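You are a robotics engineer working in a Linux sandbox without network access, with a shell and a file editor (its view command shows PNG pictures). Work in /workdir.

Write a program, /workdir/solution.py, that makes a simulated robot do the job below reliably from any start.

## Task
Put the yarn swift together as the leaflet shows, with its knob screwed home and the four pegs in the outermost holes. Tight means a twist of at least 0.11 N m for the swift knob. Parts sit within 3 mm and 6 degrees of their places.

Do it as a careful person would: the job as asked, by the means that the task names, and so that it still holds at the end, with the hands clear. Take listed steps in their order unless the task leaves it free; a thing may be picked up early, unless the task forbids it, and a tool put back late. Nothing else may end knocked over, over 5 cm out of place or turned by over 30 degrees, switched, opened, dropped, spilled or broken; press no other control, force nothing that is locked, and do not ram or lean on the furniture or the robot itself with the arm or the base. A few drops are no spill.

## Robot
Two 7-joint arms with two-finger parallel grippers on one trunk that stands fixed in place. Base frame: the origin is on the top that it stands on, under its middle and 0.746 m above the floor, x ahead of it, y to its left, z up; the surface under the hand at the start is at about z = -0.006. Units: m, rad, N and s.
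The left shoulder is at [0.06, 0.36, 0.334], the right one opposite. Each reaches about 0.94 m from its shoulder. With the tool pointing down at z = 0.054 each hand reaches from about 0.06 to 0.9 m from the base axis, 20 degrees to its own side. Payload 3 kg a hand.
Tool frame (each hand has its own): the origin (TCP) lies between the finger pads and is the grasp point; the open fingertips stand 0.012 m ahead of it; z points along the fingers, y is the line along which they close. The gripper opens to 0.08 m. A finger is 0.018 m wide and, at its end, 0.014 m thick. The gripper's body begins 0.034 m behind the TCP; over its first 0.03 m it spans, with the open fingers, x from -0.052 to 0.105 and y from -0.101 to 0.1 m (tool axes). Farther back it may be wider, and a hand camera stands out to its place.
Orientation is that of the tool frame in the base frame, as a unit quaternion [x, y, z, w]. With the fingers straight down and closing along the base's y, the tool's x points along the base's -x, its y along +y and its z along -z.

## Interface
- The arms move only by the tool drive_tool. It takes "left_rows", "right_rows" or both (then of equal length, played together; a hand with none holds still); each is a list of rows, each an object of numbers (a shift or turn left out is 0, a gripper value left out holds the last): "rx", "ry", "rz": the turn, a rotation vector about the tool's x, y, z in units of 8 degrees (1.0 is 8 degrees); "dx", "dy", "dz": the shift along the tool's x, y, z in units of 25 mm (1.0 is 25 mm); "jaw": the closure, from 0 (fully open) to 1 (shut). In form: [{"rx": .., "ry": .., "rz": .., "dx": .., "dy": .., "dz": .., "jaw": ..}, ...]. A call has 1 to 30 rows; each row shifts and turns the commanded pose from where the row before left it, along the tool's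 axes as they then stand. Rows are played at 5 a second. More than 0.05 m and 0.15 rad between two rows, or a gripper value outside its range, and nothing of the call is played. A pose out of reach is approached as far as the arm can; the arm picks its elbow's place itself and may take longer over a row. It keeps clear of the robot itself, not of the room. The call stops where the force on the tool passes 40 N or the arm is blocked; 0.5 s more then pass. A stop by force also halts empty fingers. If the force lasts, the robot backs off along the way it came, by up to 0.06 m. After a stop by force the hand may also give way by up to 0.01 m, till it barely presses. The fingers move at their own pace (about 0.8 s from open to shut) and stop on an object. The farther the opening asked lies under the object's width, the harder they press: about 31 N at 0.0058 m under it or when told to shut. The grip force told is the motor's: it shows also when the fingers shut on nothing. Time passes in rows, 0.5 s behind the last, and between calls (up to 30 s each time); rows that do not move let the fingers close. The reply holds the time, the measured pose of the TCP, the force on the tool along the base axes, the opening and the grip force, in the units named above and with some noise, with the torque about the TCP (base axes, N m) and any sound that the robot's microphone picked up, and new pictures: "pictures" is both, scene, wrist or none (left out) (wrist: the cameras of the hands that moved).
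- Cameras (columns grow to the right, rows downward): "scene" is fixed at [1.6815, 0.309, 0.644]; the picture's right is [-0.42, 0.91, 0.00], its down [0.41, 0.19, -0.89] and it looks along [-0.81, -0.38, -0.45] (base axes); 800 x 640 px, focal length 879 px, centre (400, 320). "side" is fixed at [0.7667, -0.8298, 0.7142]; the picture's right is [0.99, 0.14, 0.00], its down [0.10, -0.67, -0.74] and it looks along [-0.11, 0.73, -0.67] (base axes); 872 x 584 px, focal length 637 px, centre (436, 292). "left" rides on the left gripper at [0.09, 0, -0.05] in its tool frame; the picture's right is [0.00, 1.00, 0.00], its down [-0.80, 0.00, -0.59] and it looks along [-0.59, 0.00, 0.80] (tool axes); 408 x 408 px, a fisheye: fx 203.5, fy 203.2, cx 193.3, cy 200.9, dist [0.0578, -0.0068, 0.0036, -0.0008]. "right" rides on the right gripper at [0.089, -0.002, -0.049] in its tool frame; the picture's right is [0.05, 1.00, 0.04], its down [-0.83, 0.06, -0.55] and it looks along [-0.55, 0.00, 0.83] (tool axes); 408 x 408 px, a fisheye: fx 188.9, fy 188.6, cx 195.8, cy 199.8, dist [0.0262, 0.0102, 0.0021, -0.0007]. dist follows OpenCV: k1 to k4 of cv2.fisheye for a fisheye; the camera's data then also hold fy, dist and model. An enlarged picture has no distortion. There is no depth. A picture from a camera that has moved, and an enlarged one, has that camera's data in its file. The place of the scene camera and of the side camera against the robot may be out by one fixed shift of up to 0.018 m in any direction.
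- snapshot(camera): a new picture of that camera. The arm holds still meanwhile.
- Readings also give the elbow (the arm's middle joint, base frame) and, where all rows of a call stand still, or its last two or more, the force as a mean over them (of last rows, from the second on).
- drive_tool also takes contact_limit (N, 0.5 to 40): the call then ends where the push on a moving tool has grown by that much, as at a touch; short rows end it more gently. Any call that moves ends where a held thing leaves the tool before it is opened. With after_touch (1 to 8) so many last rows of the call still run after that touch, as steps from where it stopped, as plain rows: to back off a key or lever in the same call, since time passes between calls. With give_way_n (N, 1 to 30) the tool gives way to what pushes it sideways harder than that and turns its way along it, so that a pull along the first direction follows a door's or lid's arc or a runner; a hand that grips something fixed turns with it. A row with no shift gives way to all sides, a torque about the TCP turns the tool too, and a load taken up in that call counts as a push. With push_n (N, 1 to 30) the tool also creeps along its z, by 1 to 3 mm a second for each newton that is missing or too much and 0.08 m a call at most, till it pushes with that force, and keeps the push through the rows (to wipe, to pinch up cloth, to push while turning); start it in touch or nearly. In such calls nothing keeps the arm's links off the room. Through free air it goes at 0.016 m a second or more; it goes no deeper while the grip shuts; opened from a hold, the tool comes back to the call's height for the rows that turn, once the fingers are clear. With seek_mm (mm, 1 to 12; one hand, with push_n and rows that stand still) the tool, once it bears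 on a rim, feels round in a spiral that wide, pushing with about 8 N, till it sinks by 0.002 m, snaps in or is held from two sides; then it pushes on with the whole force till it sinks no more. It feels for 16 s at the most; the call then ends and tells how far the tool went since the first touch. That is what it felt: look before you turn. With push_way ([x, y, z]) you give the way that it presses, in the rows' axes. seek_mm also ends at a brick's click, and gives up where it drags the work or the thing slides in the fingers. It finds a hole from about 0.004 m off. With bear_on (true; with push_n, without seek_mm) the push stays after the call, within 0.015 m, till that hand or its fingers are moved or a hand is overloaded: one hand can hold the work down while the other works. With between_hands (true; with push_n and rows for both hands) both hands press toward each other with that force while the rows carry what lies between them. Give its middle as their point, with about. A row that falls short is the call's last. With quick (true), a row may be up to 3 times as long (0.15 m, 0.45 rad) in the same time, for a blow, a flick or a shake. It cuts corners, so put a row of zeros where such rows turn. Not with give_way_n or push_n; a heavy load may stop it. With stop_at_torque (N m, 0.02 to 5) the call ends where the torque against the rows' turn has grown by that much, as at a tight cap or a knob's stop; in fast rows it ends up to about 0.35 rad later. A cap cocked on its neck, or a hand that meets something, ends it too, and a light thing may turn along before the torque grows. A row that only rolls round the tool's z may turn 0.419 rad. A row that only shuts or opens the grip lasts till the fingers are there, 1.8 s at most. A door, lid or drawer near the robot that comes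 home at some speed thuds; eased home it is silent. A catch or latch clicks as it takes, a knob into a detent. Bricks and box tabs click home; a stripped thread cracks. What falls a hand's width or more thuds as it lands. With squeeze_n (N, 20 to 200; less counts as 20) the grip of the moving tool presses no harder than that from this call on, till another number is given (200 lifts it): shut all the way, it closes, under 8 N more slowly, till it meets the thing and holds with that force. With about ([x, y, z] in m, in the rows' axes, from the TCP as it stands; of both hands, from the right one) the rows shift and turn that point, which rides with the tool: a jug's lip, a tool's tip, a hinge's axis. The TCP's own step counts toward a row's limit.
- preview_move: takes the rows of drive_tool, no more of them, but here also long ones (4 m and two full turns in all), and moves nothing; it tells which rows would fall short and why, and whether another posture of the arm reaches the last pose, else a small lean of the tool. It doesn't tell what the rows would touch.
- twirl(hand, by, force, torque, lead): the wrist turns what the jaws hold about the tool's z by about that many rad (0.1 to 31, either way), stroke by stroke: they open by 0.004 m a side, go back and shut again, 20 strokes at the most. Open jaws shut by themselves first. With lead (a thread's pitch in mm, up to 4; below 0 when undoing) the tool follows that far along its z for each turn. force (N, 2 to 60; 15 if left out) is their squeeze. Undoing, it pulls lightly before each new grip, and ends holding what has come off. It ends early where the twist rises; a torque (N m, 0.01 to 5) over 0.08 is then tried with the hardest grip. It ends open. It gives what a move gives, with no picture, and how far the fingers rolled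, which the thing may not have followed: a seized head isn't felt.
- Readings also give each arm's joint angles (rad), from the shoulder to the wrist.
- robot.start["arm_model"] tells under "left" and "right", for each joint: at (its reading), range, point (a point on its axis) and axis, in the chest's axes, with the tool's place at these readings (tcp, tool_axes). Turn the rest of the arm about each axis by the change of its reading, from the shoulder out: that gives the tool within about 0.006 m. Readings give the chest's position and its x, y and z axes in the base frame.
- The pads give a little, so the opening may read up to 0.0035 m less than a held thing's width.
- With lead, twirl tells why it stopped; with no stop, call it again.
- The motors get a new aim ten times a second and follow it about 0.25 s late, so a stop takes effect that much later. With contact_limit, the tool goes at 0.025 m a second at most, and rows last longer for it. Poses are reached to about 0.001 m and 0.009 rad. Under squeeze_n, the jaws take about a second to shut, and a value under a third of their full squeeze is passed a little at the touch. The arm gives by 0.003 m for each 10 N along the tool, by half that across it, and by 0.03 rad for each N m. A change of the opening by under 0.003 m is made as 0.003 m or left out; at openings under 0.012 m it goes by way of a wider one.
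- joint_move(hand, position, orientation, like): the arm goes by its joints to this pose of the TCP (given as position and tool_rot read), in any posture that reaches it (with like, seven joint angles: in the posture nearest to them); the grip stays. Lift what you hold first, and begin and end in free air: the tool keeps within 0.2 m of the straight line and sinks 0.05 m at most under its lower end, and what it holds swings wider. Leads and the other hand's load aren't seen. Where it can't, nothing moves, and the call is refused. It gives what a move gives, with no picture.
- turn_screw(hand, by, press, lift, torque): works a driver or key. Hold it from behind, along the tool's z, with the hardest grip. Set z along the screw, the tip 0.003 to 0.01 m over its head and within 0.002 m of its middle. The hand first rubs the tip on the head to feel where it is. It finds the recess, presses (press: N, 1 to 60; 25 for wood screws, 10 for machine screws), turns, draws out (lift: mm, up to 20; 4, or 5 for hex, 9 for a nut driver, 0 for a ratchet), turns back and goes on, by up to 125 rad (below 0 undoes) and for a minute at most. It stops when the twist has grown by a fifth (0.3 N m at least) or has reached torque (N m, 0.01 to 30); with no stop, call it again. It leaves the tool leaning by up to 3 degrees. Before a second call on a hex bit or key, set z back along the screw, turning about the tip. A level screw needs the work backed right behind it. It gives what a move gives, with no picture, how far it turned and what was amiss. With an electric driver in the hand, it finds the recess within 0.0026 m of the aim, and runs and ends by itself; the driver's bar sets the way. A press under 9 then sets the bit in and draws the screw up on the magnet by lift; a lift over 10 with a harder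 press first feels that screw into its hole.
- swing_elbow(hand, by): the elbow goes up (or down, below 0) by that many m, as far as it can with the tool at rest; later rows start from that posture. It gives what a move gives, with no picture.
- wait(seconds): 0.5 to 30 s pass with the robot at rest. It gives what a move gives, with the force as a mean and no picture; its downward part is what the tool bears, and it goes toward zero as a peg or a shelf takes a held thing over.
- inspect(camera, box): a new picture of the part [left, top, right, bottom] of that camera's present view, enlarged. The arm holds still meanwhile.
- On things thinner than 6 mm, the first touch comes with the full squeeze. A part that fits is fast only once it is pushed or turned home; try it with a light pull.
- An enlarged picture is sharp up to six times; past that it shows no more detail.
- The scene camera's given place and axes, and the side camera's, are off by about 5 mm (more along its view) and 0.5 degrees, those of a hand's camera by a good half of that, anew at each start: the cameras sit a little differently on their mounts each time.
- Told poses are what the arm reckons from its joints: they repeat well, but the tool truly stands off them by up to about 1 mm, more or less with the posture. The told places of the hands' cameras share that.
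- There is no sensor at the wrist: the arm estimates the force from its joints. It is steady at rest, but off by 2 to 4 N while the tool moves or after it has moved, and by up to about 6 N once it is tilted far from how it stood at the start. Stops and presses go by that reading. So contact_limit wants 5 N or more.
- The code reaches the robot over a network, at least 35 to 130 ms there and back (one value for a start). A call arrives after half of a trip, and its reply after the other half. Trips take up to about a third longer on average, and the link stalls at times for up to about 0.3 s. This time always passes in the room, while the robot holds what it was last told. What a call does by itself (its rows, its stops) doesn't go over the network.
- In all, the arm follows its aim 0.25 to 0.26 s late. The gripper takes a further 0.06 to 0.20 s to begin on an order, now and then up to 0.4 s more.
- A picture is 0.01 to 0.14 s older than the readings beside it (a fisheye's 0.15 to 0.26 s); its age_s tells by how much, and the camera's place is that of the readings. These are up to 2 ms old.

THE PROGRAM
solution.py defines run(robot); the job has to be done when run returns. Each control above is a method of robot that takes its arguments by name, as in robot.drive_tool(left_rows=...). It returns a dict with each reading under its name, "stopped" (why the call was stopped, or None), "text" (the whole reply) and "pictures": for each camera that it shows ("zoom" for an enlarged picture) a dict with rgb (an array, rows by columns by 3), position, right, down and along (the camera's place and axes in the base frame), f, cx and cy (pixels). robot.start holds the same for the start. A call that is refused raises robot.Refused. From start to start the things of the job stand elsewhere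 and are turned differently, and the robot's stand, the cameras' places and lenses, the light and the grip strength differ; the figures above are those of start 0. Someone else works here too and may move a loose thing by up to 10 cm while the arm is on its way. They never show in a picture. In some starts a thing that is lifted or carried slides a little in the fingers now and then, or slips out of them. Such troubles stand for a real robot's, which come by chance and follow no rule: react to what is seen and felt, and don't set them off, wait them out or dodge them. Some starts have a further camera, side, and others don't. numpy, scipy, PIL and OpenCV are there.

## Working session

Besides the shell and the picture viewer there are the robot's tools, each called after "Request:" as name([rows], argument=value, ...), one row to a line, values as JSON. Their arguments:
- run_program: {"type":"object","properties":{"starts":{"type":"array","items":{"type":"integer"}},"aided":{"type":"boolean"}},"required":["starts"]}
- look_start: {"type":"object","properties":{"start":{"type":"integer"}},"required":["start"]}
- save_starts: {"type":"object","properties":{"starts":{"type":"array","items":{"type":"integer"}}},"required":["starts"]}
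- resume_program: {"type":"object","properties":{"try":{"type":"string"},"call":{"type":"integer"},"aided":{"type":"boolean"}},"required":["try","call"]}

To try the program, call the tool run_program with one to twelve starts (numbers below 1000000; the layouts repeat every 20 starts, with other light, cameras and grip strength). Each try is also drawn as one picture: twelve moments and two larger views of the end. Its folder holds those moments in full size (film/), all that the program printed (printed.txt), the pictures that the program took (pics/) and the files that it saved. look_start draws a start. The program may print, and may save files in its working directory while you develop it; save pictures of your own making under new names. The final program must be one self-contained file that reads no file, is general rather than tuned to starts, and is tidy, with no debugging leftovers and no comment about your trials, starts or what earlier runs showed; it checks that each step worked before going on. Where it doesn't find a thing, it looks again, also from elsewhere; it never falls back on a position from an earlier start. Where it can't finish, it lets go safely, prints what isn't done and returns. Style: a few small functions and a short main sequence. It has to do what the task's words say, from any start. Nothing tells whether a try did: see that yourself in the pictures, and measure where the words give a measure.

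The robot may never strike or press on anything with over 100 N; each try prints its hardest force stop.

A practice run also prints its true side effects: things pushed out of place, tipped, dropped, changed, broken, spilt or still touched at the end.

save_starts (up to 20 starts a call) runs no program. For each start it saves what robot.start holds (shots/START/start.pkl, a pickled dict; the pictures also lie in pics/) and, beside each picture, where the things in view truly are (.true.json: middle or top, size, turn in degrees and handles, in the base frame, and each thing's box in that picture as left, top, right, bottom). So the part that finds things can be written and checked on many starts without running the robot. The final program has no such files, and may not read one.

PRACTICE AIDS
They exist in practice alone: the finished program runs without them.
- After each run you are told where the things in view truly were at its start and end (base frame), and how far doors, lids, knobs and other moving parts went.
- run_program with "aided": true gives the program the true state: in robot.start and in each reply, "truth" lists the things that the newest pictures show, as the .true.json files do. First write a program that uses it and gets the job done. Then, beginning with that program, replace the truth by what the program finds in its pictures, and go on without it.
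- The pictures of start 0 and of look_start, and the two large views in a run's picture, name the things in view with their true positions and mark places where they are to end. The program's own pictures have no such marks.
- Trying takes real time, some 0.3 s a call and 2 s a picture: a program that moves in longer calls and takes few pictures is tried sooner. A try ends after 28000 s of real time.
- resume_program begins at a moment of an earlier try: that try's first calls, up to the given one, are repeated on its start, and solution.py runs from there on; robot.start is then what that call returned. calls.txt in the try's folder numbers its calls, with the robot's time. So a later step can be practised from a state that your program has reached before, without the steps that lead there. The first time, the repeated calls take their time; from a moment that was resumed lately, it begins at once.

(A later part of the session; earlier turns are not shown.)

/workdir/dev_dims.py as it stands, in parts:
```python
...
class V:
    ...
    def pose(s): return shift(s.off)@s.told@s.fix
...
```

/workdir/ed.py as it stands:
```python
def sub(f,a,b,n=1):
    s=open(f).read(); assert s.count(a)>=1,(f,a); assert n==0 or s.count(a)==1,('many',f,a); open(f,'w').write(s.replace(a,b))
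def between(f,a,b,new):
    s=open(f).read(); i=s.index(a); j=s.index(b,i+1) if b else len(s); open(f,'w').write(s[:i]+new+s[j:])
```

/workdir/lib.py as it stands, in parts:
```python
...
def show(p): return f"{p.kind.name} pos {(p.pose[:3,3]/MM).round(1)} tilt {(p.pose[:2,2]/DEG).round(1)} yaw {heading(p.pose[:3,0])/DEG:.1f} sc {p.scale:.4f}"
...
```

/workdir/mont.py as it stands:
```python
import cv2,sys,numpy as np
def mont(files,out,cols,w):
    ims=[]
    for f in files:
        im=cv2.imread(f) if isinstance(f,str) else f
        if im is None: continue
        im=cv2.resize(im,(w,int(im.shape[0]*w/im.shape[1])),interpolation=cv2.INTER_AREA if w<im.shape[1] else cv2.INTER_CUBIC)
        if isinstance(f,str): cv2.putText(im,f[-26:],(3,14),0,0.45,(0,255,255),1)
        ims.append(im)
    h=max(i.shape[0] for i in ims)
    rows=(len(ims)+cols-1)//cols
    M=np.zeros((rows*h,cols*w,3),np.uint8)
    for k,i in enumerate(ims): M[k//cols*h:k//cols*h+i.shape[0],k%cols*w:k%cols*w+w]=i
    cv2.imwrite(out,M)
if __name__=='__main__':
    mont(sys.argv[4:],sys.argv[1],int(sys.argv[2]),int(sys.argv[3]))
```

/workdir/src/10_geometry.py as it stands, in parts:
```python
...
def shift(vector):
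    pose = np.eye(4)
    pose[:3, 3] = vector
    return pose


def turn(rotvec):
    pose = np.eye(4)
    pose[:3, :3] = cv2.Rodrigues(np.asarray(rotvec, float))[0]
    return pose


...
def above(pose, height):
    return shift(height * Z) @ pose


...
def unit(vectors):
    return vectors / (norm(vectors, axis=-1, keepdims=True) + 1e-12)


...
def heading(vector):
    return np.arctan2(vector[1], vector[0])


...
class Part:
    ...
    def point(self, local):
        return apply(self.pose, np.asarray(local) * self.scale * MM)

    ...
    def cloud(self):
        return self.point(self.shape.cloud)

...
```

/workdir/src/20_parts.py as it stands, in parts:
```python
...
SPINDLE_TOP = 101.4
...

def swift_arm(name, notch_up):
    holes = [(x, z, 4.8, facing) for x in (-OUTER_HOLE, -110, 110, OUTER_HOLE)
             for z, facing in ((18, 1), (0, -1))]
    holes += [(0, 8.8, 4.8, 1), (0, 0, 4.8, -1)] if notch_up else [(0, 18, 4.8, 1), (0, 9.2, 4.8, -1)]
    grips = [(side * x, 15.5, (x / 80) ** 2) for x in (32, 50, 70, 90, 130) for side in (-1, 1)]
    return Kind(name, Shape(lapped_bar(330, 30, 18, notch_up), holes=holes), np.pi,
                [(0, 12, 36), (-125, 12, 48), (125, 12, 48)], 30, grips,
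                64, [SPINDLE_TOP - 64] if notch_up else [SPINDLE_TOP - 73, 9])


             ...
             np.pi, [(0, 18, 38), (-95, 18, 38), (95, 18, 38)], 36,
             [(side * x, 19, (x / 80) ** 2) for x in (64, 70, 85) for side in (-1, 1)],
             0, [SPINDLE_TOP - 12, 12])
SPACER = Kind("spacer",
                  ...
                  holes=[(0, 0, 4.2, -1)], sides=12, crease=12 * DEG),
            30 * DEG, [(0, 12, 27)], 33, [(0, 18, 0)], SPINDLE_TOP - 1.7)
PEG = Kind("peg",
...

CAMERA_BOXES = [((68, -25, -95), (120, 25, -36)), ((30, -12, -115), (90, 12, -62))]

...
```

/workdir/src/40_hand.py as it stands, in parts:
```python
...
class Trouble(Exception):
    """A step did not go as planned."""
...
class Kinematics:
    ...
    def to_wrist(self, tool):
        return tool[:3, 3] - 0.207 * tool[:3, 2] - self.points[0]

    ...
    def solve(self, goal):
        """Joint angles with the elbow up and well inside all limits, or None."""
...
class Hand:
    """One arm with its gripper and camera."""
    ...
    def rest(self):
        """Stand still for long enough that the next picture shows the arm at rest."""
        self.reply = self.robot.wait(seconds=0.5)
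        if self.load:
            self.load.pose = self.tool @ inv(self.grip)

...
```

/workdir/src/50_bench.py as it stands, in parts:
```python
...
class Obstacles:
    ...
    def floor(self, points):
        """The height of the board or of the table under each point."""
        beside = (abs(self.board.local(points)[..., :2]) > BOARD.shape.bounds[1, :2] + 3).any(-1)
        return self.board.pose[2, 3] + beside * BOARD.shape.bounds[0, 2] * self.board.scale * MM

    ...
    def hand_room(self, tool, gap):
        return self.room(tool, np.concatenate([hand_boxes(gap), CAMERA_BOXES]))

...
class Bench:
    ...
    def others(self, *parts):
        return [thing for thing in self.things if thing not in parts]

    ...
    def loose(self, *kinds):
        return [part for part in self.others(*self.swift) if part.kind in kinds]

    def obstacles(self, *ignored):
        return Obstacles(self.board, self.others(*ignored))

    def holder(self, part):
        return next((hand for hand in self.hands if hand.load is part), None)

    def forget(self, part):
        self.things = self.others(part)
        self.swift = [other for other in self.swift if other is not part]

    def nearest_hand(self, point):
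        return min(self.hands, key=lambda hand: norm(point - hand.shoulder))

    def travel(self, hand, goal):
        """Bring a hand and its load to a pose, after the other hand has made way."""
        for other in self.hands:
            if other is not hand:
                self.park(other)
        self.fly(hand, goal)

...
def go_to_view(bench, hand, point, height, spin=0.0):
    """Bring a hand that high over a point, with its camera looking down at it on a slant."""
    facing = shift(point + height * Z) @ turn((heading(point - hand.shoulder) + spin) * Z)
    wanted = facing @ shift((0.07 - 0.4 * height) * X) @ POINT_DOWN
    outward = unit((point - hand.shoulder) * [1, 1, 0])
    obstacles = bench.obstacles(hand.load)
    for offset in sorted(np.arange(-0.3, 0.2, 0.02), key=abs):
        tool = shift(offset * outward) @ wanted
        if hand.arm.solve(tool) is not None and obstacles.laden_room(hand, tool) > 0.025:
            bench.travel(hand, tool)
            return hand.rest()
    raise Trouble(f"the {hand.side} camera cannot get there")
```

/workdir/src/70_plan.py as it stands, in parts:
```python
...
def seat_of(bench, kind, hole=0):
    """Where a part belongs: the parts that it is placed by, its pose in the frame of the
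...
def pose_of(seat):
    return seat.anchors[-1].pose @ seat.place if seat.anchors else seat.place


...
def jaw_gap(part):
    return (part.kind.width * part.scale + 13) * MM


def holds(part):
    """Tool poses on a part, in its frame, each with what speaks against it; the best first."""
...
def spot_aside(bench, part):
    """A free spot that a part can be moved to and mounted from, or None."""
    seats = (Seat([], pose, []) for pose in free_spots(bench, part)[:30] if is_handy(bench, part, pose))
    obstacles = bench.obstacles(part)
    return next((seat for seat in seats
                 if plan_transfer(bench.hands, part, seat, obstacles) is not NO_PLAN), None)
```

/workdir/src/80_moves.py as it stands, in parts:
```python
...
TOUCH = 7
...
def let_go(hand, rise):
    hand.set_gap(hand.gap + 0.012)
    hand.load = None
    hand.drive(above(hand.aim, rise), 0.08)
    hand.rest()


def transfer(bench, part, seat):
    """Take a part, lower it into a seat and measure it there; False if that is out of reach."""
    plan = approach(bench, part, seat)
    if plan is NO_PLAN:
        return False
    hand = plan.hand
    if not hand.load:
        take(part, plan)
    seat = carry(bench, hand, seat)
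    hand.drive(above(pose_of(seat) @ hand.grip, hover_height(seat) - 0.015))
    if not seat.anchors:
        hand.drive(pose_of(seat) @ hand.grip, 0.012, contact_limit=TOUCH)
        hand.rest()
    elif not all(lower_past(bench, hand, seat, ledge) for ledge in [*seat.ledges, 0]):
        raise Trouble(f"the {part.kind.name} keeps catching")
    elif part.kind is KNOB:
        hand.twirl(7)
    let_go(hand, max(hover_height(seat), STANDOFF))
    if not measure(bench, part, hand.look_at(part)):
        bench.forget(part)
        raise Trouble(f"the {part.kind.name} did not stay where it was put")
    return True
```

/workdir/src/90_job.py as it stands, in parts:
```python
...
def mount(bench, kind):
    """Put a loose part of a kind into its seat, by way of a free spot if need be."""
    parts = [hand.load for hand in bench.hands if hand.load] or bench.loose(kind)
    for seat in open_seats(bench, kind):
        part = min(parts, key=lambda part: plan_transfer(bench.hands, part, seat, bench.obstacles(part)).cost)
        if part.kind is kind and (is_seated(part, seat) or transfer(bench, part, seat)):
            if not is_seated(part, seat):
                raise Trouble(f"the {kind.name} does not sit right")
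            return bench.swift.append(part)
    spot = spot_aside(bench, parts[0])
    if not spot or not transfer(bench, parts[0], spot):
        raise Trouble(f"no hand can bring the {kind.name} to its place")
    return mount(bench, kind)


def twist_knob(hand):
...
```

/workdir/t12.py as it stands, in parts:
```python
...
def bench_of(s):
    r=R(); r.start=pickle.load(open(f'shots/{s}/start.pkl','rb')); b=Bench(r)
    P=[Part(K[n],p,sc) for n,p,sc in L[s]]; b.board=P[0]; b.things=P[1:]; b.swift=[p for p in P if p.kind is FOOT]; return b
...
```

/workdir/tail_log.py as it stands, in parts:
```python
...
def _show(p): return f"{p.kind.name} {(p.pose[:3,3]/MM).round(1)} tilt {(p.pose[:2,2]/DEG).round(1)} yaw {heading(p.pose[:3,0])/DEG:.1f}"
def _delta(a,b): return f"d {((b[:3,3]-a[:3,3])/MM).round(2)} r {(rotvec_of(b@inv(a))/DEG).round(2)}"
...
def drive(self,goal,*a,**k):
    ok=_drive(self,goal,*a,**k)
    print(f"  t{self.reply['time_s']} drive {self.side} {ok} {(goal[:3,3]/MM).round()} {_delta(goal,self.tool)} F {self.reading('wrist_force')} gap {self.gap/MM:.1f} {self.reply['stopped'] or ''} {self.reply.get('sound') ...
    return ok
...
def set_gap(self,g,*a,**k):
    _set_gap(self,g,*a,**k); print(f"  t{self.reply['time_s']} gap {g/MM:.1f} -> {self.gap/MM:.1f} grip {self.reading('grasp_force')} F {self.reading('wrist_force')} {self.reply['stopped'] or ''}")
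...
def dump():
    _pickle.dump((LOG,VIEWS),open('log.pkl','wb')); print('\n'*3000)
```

```bash
cd /workdir && cat > t13.py <<'EOF'
from t12 import *
for s,k in ((1,UPPER_ARM),(17,CROSS)):
    b=bench_of(s); b.board.pose[2,3]=b.swift[0].pose[2,3]
    for p in b.things[2:]: p.pose=shift((b.obstacles().floor(p.cloud)-p.cloud[:,2]).max(initial=0)*Z)@p.pose
    p=b.loose(k)[0]; ob=b.obstacles(p); H=holds(p); print(k.name,len(H),show(p),show(b.swift[0]))
    for c,h in H:
        line=''
        for nm,q in (('take',p),('put',p.at(pose_of(seat_of(b,k))))):
            for a in (0,np.pi):
                t=q.pose@turn(a*Z)@h; line+=f" {nm} {ob.hand_room(t,jaw_gap(p))/MM:4.1f} "+''.join(x.side[0] if x.arm.solve(t) is not None else '-' for x in b.hands)+f" {min(norm(x.arm.to_wrist(t)) for x in b.hands):.3f}"
        if abs(h[0,3])>0.08 or k is CROSS: print('  ',round(c,1),round(h[0,3]/MM),round(np.arcsin(h[0,2])/DEG),line)
EOF
python t13.py; python mont.py v/a.png 2 760 shots/1/pics/*scene.png shots/17/pics/*scene.png
```

```text
upper arm 42 upper arm pos [907.5 101.    0.3] tilt [-0.3 -0.3] yaw 89.6 sc 0.9850 spindle foot pos [733.7 -96.4  -0.4] tilt [-0.4  0. ] yaw 78.2 sc 0.9850
   1.3 -89 0  take 28.5 -- 0.921 take 60.0 -- 0.871 put 42.3 r- 0.798 put 39.5 rl 0.651
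   1.3 89 0  take 60.0 -- 0.871 take 28.5 -- 0.921 put 15.5 rl 0.651 put 15.5 r- 0.798
   1.5 -89 15  take 20.1 -- 0.911 take 60.0 -- 0.863 put 59.4 -- 0.846 put 56.7 rl 0.610
   1.5 -89 -15  take 35.4 -- 0.904 take 60.0 -- 0.884 put 28.1 r- 0.753 put 24.9 rl 0.695
   1.5 89 -15  take 60.0 -- 0.863 take 20.1 -- 0.911 put 38.3 rl 0.610 put 39.1 -- 0.846
   2.3 -89 30  take  0.0 -- 0.897 take  0.0 -- 0.862 put 60.0 -- 0.892 put 53.9 rl 0.576
   2.3 -89 -30  take  0.0 -- 0.892 take 60.0 -- 0.901 put 14.3 r- 0.713 put 11.5 r- 0.738
   2.3 89 -30  take 60.0 -- 0.862 take  0.0 -- 0.897 put 60.0 rl 0.576 put 60.0 -- 0.892
   2.6 -128 0  take 27.6 -- 0.915 take 60.0 -- 0.864 put 60.0 -- 0.833 put 53.9 rl 0.620
   2.6 128 0  take 60.0 -- 0.864 take 27.6 -- 0.915 put 16.2 rl 0.620 put 17.4 -- 0.833
   2.9 -128 15  take 26.9 -- 0.897 take 60.0 -- 0.859 put 60.0 -- 0.881 put 34.6 rl 0.581
   2.9 -128 -15  take 25.2 -- 0.917 take 60.0 -- 0.875 put 60.0 r- 0.787 put 60.0 rl 0.663
   2.9 128 -15  take 60.0 -- 0.859 take 26.9 -- 0.897 put 48.8 rl 0.581 put 50.1 -- 0.881
   3.5 -89 45  take  0.0 -- 0.891 take  0.0 -- 0.866 put 60.0 -- 0.934 put 33.7 -- 0.552
   3.6 -128 30  take  0.0 -- 0.886 take  0.0 -- 0.860 put 60.0 -- 0.927 put 20.6 rl 0.549
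   3.6 -128 -30  take  0.0 -- 0.904 take 60.0 -- 0.890 put 45.2 r- 0.746 put 44.6 rl 0.705
   3.6 128 -30  take 60.0 -- 0.860 take  0.0 -- 0.886 put 60.0 rl 0.549 put 60.0 -- 0.927
   4.9 -128 45  take  0.0 -- 0.882 take  0.0 -- 0.866 put 60.0 -- 0.969 put  1.6 -- 0.527
   4.9 128 -45  take 60.0 -- 0.866 take  0.0 -- 0.882 put 13.1 rl 0.527 put 60.0 -- 0.969
   6.6 -128 60  take  0.0 -- 0.885 take  0.0 -- 0.877 put 57.9 -- 1.005 put  0.0 -- 0.518
   6.6 128 -60  take 60.0 -- 0.877 take  0.0 -- 0.885 put  0.0 rl 0.518 put 57.9 -- 1.005
cross foot 32 cross foot pos [ 309.5 -245.3    4.4] tilt [-11.9  10. ] yaw 50.3 sc 0.9312 spindle foot pos [ 613.9 -118.9    7.7] tilt [-0.4  0. ] yaw 46.2 sc 0.9312
   0.6 -60 0  take  0.0 r- 0.227 take  0.0 rl 0.333 put  7.4 rl 0.636 put  3.9 rl 0.591
   0.6 60 0  take  0.0 r- 0.333 take  0.0 rl 0.227 put  0.0 rl 0.591 put  0.0 rl 0.636
   0.8 -65 0  take  0.0 r- 0.223 take  0.0 rl 0.338 put 12.9 rl 0.639 put  9.5 rl 0.590
   0.8 65 0  take  0.0 r- 0.338 take  0.0 rl 0.223 put  0.0 rl 0.590 put  0.0 rl 0.639
   0.9 -60 15  take  0.0 -l 0.190 take  0.0 rl 0.385 put 20.0 r- 0.663 put 16.5 rl 0.579
   0.9 -60 -15  take  0.0 rl 0.277 take  0.0 rl 0.287 put  0.0 rl 0.615 put  0.0 rl 0.610
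   0.9 60 -15  take  0.0 rl 0.385 take  0.0 -l 0.190 put  0.0 rl 0.579 put  0.0 r- 0.663
   1.0 -65 15  take  0.0 -l 0.186 take  0.0 rl 0.391 put 17.6 r- 0.666 put 22.1 rl 0.578
   1.0 -65 -15  take  0.0 rl 0.272 take  0.0 rl 0.292 put  0.0 rl 0.617 put  0.0 rl 0.608
   1.0 65 -15  take  0.0 rl 0.391 take  0.0 -l 0.186 put  0.0 rl 0.578 put  0.0 r- 0.666
   1.1 -79 0  take  0.0 r- 0.211 take  0.0 rl 0.351 put 17.2 r- 0.645 put 23.4 rl 0.586
   1.1 79 0  take  0.0 r- 0.351 take  0.0 rl 0.211 put  0.0 rl 0.586 put  0.0 r- 0.645
   1.4 -79 15  take  0.0 -l 0.177 take  0.0 rl 0.404 put 13.1 r- 0.674 put 36.1 rl 0.576
   1.4 -79 -15  take  0.0 -l 0.260 take  0.0 rl 0.305 put  6.1 rl 0.623 put  2.9 rl 0.603
   1.4 79 -15  take  0.0 rl 0.404 take  0.0 -l 0.177 put  0.0 rl 0.576 put  0.0 r- 0.674
   1.6 -60 30  take  0.0 -l 0.176 take  0.0 rl 0.439 put  0.0 r- 0.694 put  0.0 -- 0.576
   1.6 -60 -30  take  0.0 rl 0.330 take  0.0 -l 0.256 put  0.0 rl 0.601 put  0.0 rl 0.634
   1.6 60 -30  take  0.0 rl 0.439 take  0.0 -l 0.176 put  0.0 r- 0.576 put  0.1 r- 0.694
   1.8 -65 30  take  0.0 -l 0.173 take  0.0 rl 0.444 put  0.0 r- 0.698 put  0.0 -- 0.575
   1.8 -65 -30  take  0.0 rl 0.325 take  0.0 -l 0.260 put  0.0 rl 0.603 put  0.0 rl 0.632
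   1.8 65 -30  take  0.0 rl 0.444 take  0.0 -l 0.173 put  1.4 r- 0.575 put  2.9 r- 0.698
   2.1 -79 30  take  0.0 -l 0.167 take  0.0 rl 0.458 put  0.0 r- 0.706 put  0.0 -- 0.564
   2.1 -79 -30  take  0.0 rl 0.313 take  0.0 -l 0.272 put  0.0 rl 0.608 put  0.0 rl 0.626
   2.1 79 -30  take  0.0 rl 0.458 take  0.0 -l 0.167 put  8.3 r- 0.564 put  9.9 r- 0.706
   2.9 -60 45  take  0.0 -l 0.191 take  0.0 rl 0.491 put  0.0 r- 0.726 put  0.0 -- 0.551
   2.9 60 -45  take  0.0 rl 0.491 take  0.0 -l 0.191 put 22.2 r- 0.551 put  8.5 r- 0.726
   3.0 -65 45  take  0.0 -l 0.190 take  0.0 rl 0.496 put  0.0 r- 0.730 put  0.0 -- 0.545
   3.0 65 -45  take  0.0 rl 0.496 take  0.0 -l 0.190 put 26.2 r- 0.545 put  8.4 r- 0.730
   3.4 -79 45  take  0.0 -l 0.188 take  0.0 rl 0.509 put  0.0 r- 0.738 put  0.0 -- 0.532
   3.4 79 -45  take  0.0 rl 0.509 take  0.0 -l 0.188 put 21.2 r- 0.532 put 10.0 r- 0.738
   5.1 -79 60  take  0.0 -- 0.229 take  0.0 rl 0.556 put  0.0 r- 0.770 put  0.0 -- 0.517
   5.1 79 -60  take  0.0 rl 0.556 take  0.0 -- 0.229 put  0.0 r- 0.517 put  0.0 r- 0.770
```

View /workdir/v/a.png

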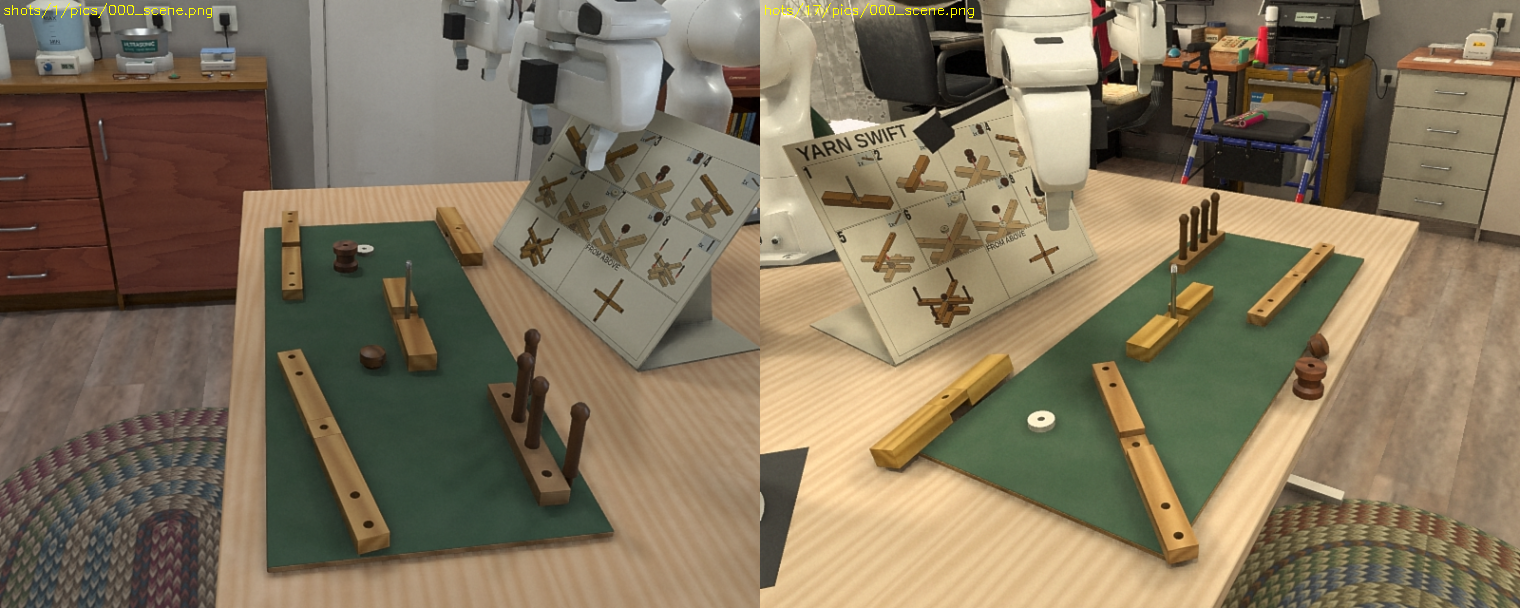

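```bash
cd /workdir && python - <<'EOF'
from ed import *
sub('src/20_parts.py','''    grips = [(side * x, 15.5, (x / 80) ** 2) for x in (32, 50, 70, 90, 130) for side in (-1, 1)]
''','')
sub('src/20_parts.py','30, grips,\n','30, bar_grips((32, 50, 70, 90, 130), 15.5),\n')
sub('src/20_parts.py','[(side * x, 19, (x / 80) ** 2) for x in (64, 70, 85) for side in (-1, 1)],\n             0, [SPINDLE_TOP - 12, 12])','bar_grips((30, 64, 70, 85), 19), 0, [SPINDLE_TOP - 12, 24, 12])')
sub('src/20_parts.py','[SPINDLE_TOP - 73, 9]','[SPINDLE_TOP - 73, 18, 9]')
sub('src/20_parts.py','def swift_arm','''def bar_grips(places, height):
    return [(side * x, height + 3 * high, (x / 80) ** 2 + 1.5 * high)
            for x in places for side in (-1, 1) for high in (0, 1)]


def swift_arm''')
sub('src/20_parts.py','[(0, 18, 0)], SPINDLE_TOP','[(0, 18, 0), (0, 21, 1.5)], SPINDLE_TOP')
sub('src/80_moves.py','def transfer(','''def draw_nearer(bench, bar):
    """Slide a bar that lies too far off toward the robot, with the fingertips on one end."""
    ends = [bar.point(bar.shape.bounds[1] * [side * 0.8, 0, 1]) for side in (-1, 1)]
    end = min(ends, key=lambda end: norm(end - bench.nearest_hand(end).shoulder))
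    hand, obstacles = bench.nearest_hand(end), bench.obstacles(bar)
    outward = unit((end - hand.shoulder) * [1, 1, 0])
    facing = shift(end) @ turn(heading(outward) * Z)
    for lean in (20, 24, 28, 32, 36):
        tool = facing @ turn(-lean * DEG * Y) @ POINT_DOWN @ shift(-FINGER_CORNER)
        if hand.arm.solve(shift(5 * MM * outward) @ tool) is not None:
            break
    pull = next((pull for pull in np.arange(0, 0.1, 0.01)
                 if obstacles.hand_room(shift(-pull * outward) @ tool, 0) < 0.015), 0.1)
    if pull < 0.02 or norm((end - hand.shoulder)[:2]) < 0.7:
        raise Trouble(f"no hand can get at the {bar.kind.name}")
    bench.travel(hand, above(tool, 0.03))
    hand.set_gap(0)
    hand.drive(above(tool, -6 * MM), 0.008, contact_limit=TOUCH)
    hand.drive(above(hand.aim, -2 * MM))
    hand.drive(shift(-pull * outward) @ hand.aim, 0.02)
    let_go(hand, STANDOFF)
    bench.forget(bar)


def transfer(''')
sub('src/20_parts.py','CAMERA_BOXES =','FINGER_CORNER = np.array([9, 0, 12]) * MM\nCAMERA_BOXES =')
sub('src/90_job.py','''    spot = spot_aside(bench, parts[0])
    if not spot or not transfer(bench, parts[0], spot):
        raise''','''    spot = spot_aside(bench, parts[0])
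    if not spot and parts[0].kind.period == np.pi and not bench.holder(parts[0]):
        draw_nearer(bench, parts[0])
        raise Trouble(f"the {kind.name} lay too far off and was drawn nearer")
    if not spot or not transfer(bench, parts[0], spot):
        raise''')
sub('src/50_bench.py','''            bench.travel(hand, tool)
            return hand.rest()''','''            bench.travel(hand, tool)
            if not hand.load and hand.gap < 0.9 * OPEN:
                hand.set_gap(OPEN)
            return hand.rest()''')
open('tail_dev.py','w').write('''import traceback as _tb
def _wrap(name,fmt):
    f=globals()[name]
    def g(*a,**k):
        t=_time.process_time(); print('>>',name,*[x.kind.name if isinstance(x,Part) else x.name for x in a if isinstance(x,(Part,Kind))])
        r=f(*a,**k)
        if fmt: print('<<',name,fmt(r,*a),f'cpu {_time.process_time()-t:.1f}')
        return r
    globals()[name]=g
_pl=lambda r,*a: 'NO_PLAN' if r is NO_PLAN else f'{r.hand.side} {r.cost:.1f} {(r.grip[:3,3]/MM).round()} pitch {np.arccos(-r.grip[2,2].clip(-1,1))/DEG:.0f}'
for _n,_f in dict(approach=_pl,take_stock=None,find_workplace=lambda r,*a:_show(r)+f' {r.scale:.3f}',calibrate_on_foot=lambda r,b,h,f:f'{_last[0].support:.2f} {_delta(np.eye(4),_last[0].correction)} {_show(f)} {f.scale:.4f}',
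    locate_board=lambda r,b,v:f'{_last[0].support:.2f} '+_show(b.board),spot_aside=lambda r,*a:r and (r.place[:3,3]/MM).round(),transfer=lambda r,b,p,s:f'{r} {_show(p)} off {(inv(pose_of(s))@p.pose)[:3,3].round(4)/MM}',
    draw_nearer=None,twist_knob=lambda r,*a:round(r,2),screw_home=None,check_result=None,find_fallen=lambda r,*a:r and _show(r),
    search=lambda r,*a:' | '.join(f'{f.support:.2f} {_show(f.part)}' for f in r[:2]),find_leaflet=lambda r,*a:f'{r.support:.2f} {_show(r.part)}').items(): _wrap(_n,_f)
_twirl=Hand.twirl
def twirl(self,*a):
    r=_twirl(self,*a); print(f"  t{self.reply['time_s']} twirl {r} rolled {self.reply.get('fingers rolled')} strokes {self.reply.get('strokes')} {self.reply['stopped']}"); return r
Hand.twirl=twirl
_lp=lower_past
def lower_past(b,h,s,l):
    print(f'  ledge {l/MM:.0f}'); return _lp(b,h,s,l)
def is_seen(bench,part,views,_f=is_seen):
    r=_f(bench,part,views); print('  seen',r,part.kind.name,round(fit(part,views,bench.others(part),1.5*MM,1.5*DEG).support,2)); return r
def _truth(robot):
    for t in robot.snapshot(camera='scene').get('truth',[]): print('TRUTH',t['name'],t['centre'],t.get('yaw'),t.get('tilt'))
def back_off(bench,_f=back_off):
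    _f(bench); _truth(bench.robot)
_run=run
def run(robot):
    try: _run(robot)
    except Exception: print('CRASH'); _tb.print_exc(file=__import__('sys').stdout)
    _truth(robot); print('CPU',_time.process_time()); dump()
''')
EOF
python build.py tail_log.py tail_dev.py
```

```text
1623 lines
```

Request:
run_program(starts=[1,17,14,4], aided=true)

```text
start 1: the program ran to its end; ended at 918 s after 676 calls; force stops 0; side effects: none; picture: runs/019_start1/film.png
truly, at the start (base frame, m): cross foot middle [0.527, -0.37, 0.004], turned 77.0 degrees; turned spacer middle [0.754, -0.308, 0.02], turned -99.0 degrees; swift arm middle [0.824, -0.385, 0.009], turned -103.0 degrees; swift arm middle [0.907, 0.101, 0.009], turned -91.0 degrees; nylon ring middle [0.706, -0.355, 0.004], turned 56.0 degrees; skein peg middle [0.671, 0.112, 0.049], turned 88.0 degrees; skein peg middle [0.705, 0.156, 0.051], turned -54.0 degrees; skein peg middle [0.714, 0.199, 0.051], turned 78.0 degrees; skein peg middle [0.7, 0.248, 0.049], turned -28.0 degrees; swift knob middle [0.808, -0.023, 0.012], turned 155.0 degrees; spindle foot middle [0.733, -0.096, 0.05], turned 78.0 degrees; yarn swift leaflet middle [0.392, -0.115, 0.125], turned 88.0 degrees; green project board middle [0.767, -0.103, 0.005], turned 78.0 degrees
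truly, at the end (base frame, m): cross foot middle [0.733, -0.095, 0.012], turned -12.0 degrees; turned spacer middle [0.734, -0.097, 0.044], turned -53.0 degrees; swift arm middle [0.734, -0.096, 0.072], turned -102.0 degrees; swift arm middle [0.899, 0.119, 0.009], turned -86.0 degrees; nylon ring middle [0.706, -0.355, 0.004], turned 56.0 degrees; skein peg middle [0.671, 0.112, 0.049], turned 88.0 degrees; skein peg middle [0.705, 0.156, 0.051], turned -54.0 degrees; skein peg middle [0.714, 0.2, 0.051], turned 78.0 degrees; skein peg middle [0.7, 0.248, 0.049], turned -28.0 degrees; swift knob middle [0.617, -0.399, 0.012], turned -56.0 degrees; teal t-shirt middle [0.297, 0.384, 0.02], its own corners (two of the hem, then the upper outer ends) [[0.355, 0.353, -0.006], [0.344, 0.445, -0.006], [0.32, 0.477, -0.006], [0.323, 0.295, -0.006]], the middle of its top edge [0.203, 0.425, -0.006], 20% lying open

start 17: the program ran to its end; ended at 1300 s after 1016 calls; force stops 0; side effects: swift peg1 is still touched; picture: runs/019_start17/film.png
truly, at the start (base frame, m): cross foot middle [0.306, -0.243, 0.015], turned -130.0 degrees; turned spacer middle [0.726, -0.306, 0.018], turned 16.0 degrees; swift arm middle [0.495, -0.368, 0.016], turned 91.0 degrees; swift arm middle [0.839, -0.042, 0.016], turned -137.0 degrees; nylon ring middle [0.405, -0.296, 0.011], turned -124.0 degrees; skein peg middle [0.689, 0.067, 0.055], turned 7.0 degrees; skein peg middle [0.718, 0.097, 0.055], turned 133.0 degrees; skein peg middle [0.747, 0.127, 0.055], turned -132.0 degrees; skein peg middle [0.776, 0.157, 0.055], turned -125.0 degrees; swift knob middle [0.778, -0.233, 0.015], turned 0.0 degrees; yarn swift leaflet middle [0.341, 0.089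, 0.132], turned 40.0 degrees; spindle foot middle [0.613, -0.119, 0.054], turned 46.0 degrees; green project board middle [0.637, -0.142, 0.012], turned 46.0 degrees
truly, at the end (base frame, m): cross foot middle [0.404, -0.37, 0.018], turned 17.0 degrees; turned spacer middle [0.404, -0.37, 0.048], turned -97.0 degrees; swift arm middle [0.404, -0.371, 0.075], turned -2.0 degrees; swift arm middle [0.404, -0.371, 0.076], turned -92.0 degrees; nylon ring middle [0.404, -0.37, 0.088], turned 162.0 degrees; skein peg middle [0.622, 0.147, 0.008], turned -176.0 degrees; skein peg middle [0.377, 0.54, 0.364], turned 65.0 degrees; skein peg middle [0.747, 0.126, 0.055], turned -132.0 degrees; skein peg middle [0.776, 0.156, 0.055], turned -124.0 degrees; swift knob middle [0.404, -0.37, 0.103], turned 130.0 degrees; teal t-shirt middle [0.497, 0.521, 0.028], its own corners (two of the hem, then the upper outer ends) [[0.53, 0.464, 0.001], [0.57, 0.547, 0.001], [0.567, 0.587, 0.001], [0.472, 0.431, 0.001]], the middle of its top edge [0.44, 0.605, 0.002], 20% lying open; spindle foot middle [0.404, -0.37, 0.054], turned -74.0 degrees

start 14: the program ran to its end; ended at 1474 s after 1180 calls; force stops 0; side effects: none; picture: runs/019_start14/film.png
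truly, at the start (base frame, m): cross foot middle [0.394, -0.165, 0.008], turned 75.0 degrees; turned spacer middle [0.449, -0.296, 0.017], turned -131.0 degrees; swift arm middle [0.58, -0.269, 0.007], turned -119.0 degrees; swift arm middle [0.814, -0.008, 0.007], turned -128.0 degrees; nylon ring middle [0.441, -0.403, 0.003], turned -165.0 degrees; skein peg middle [0.675, 0.098, 0.046], turned 53.0 degrees; skein peg middle [0.699, 0.132, 0.046], turned 53.0 degrees; skein peg middle [0.724, 0.165, 0.046], turned 53.0 degrees; skein peg middle [0.749, 0.199, 0.046], turned 47.0 degrees; swift knob middle [0.716, 0.04, 0.01], turned 131.0 degrees; spindle foot middle [0.623, -0.095, 0.046], turned 53.0 degrees; green project board middle [0.649, -0.114, 0.004], turned 53.0 degrees; yarn swift leaflet middle [0.325, 0.053, 0.124], turned 51.0 degrees
truly, at the end (base frame, m): cross foot middle [0.498, -0.291, 0.01], turned -4.0 degrees; turned spacer middle [0.497, -0.291, 0.04], turned -78.0 degrees; swift arm middle [0.498, -0.291, 0.067], turned -46.0 degrees; swift arm middle [0.498, -0.291, 0.067], turned 44.0 degrees; nylon ring middle [0.498, -0.291, 0.079], turned -119.0 degrees; skein peg middle [0.675, 0.098, 0.046], turned 53.0 degrees; skein peg middle [0.7, 0.132, 0.046], turned 53.0 degrees; skein peg middle [0.725, 0.165, 0.046], turned 53.0 degrees; skein peg middle [0.4, -0.387, 0.114], turned 110.0 degrees; swift knob middle [0.498, -0.291, 0.094], turned 35.0 degrees; teal t-shirt middle [0.427, 0.526, 0.019], its own corners (two of the hem, then the upper outer ends) [[0.467, 0.474, -0.007], [0.496, 0.561, -0.007], [0.488, 0.6, -0.007], [0.414, 0.434, -0.007]], the middle of its top edge [0.36, 0.602, -0.007], 20% lying open

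start 4: the program ran to its end; ended at 854 s after 784 calls; force stops 1, the hardest at 71 N; side effects: swift knob is still touched; picture: runs/019_start4/film.png
truly, at the start (base frame, m): cross foot middle [0.489, -0.16, 0.011], turned -105.0 degrees; turned spacer middle [0.737, -0.284, 0.015], turned -97.0 degrees; swift arm middle [0.479, -0.361, 0.008], turned -164.0 degrees; swift arm middle [0.843, 0.042, 0.008], turned -109.0 degrees; nylon ring middle [0.704, -0.35, -0.004], turned 124.0 degrees; skein peg middle [0.661, 0.14, 0.049], turned 146.0 degrees; skein peg middle [0.662, 0.188, 0.047], turned -46.0 degrees; skein peg middle [0.705, 0.214, 0.049], turned -74.0 degrees; skein peg middle [0.727, 0.251, 0.049], turned 60.0 degrees; swift knob middle [0.699, 0.104, 0.011], turned 173.0 degrees; spindle foot middle [0.63, -0.064, 0.048], turned 60.0 degrees; green project board middle [0.659, -0.081, 0.004], turned 60.0 degrees; yarn swift leaflet middle [0.311, 0.077, 0.125], turned 76.0 degrees
truly, at the end (base frame, m): cross foot middle [0.369, 0.54, 0.29], turned 31.0 degrees; turned spacer middle [0.37, 0.54, 0.321], turned -16.0 degrees; swift arm middle [0.37, 0.541, 0.348], turned -59.0 degrees; swift arm middle [0.37, 0.541, 0.348], turned 31.0 degrees; nylon ring middle [0.37, 0.54, 0.361], turned -95.0 degrees; skein peg middle [0.661, 0.14, 0.049], turned 146.0 degrees; skein peg middle [0.662, 0.188, 0.047], turned -46.0 degrees; skein peg middle [0.705, 0.214, 0.049], turned -74.0 degrees; skein peg middle [0.727, 0.251, 0.049], turned 60.0 degrees; swift knob middle [0.37, 0.541, 0.383], turned -137.0 degrees; spindle foot middle [0.37, 0.54, 0.327], turned 121.0 degrees; teal t-shirt middle [0.37, 0.531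, 0.02], its own corners (two of the hem, then the upper outer ends) [[0.415, 0.483, -0.006], [0.434, 0.573, -0.006], [0.422, 0.612, -0.007], [0.366, 0.438, -0.007]], the middle of its top edge [0.294, 0.6, -0.006], 20% lying open
```

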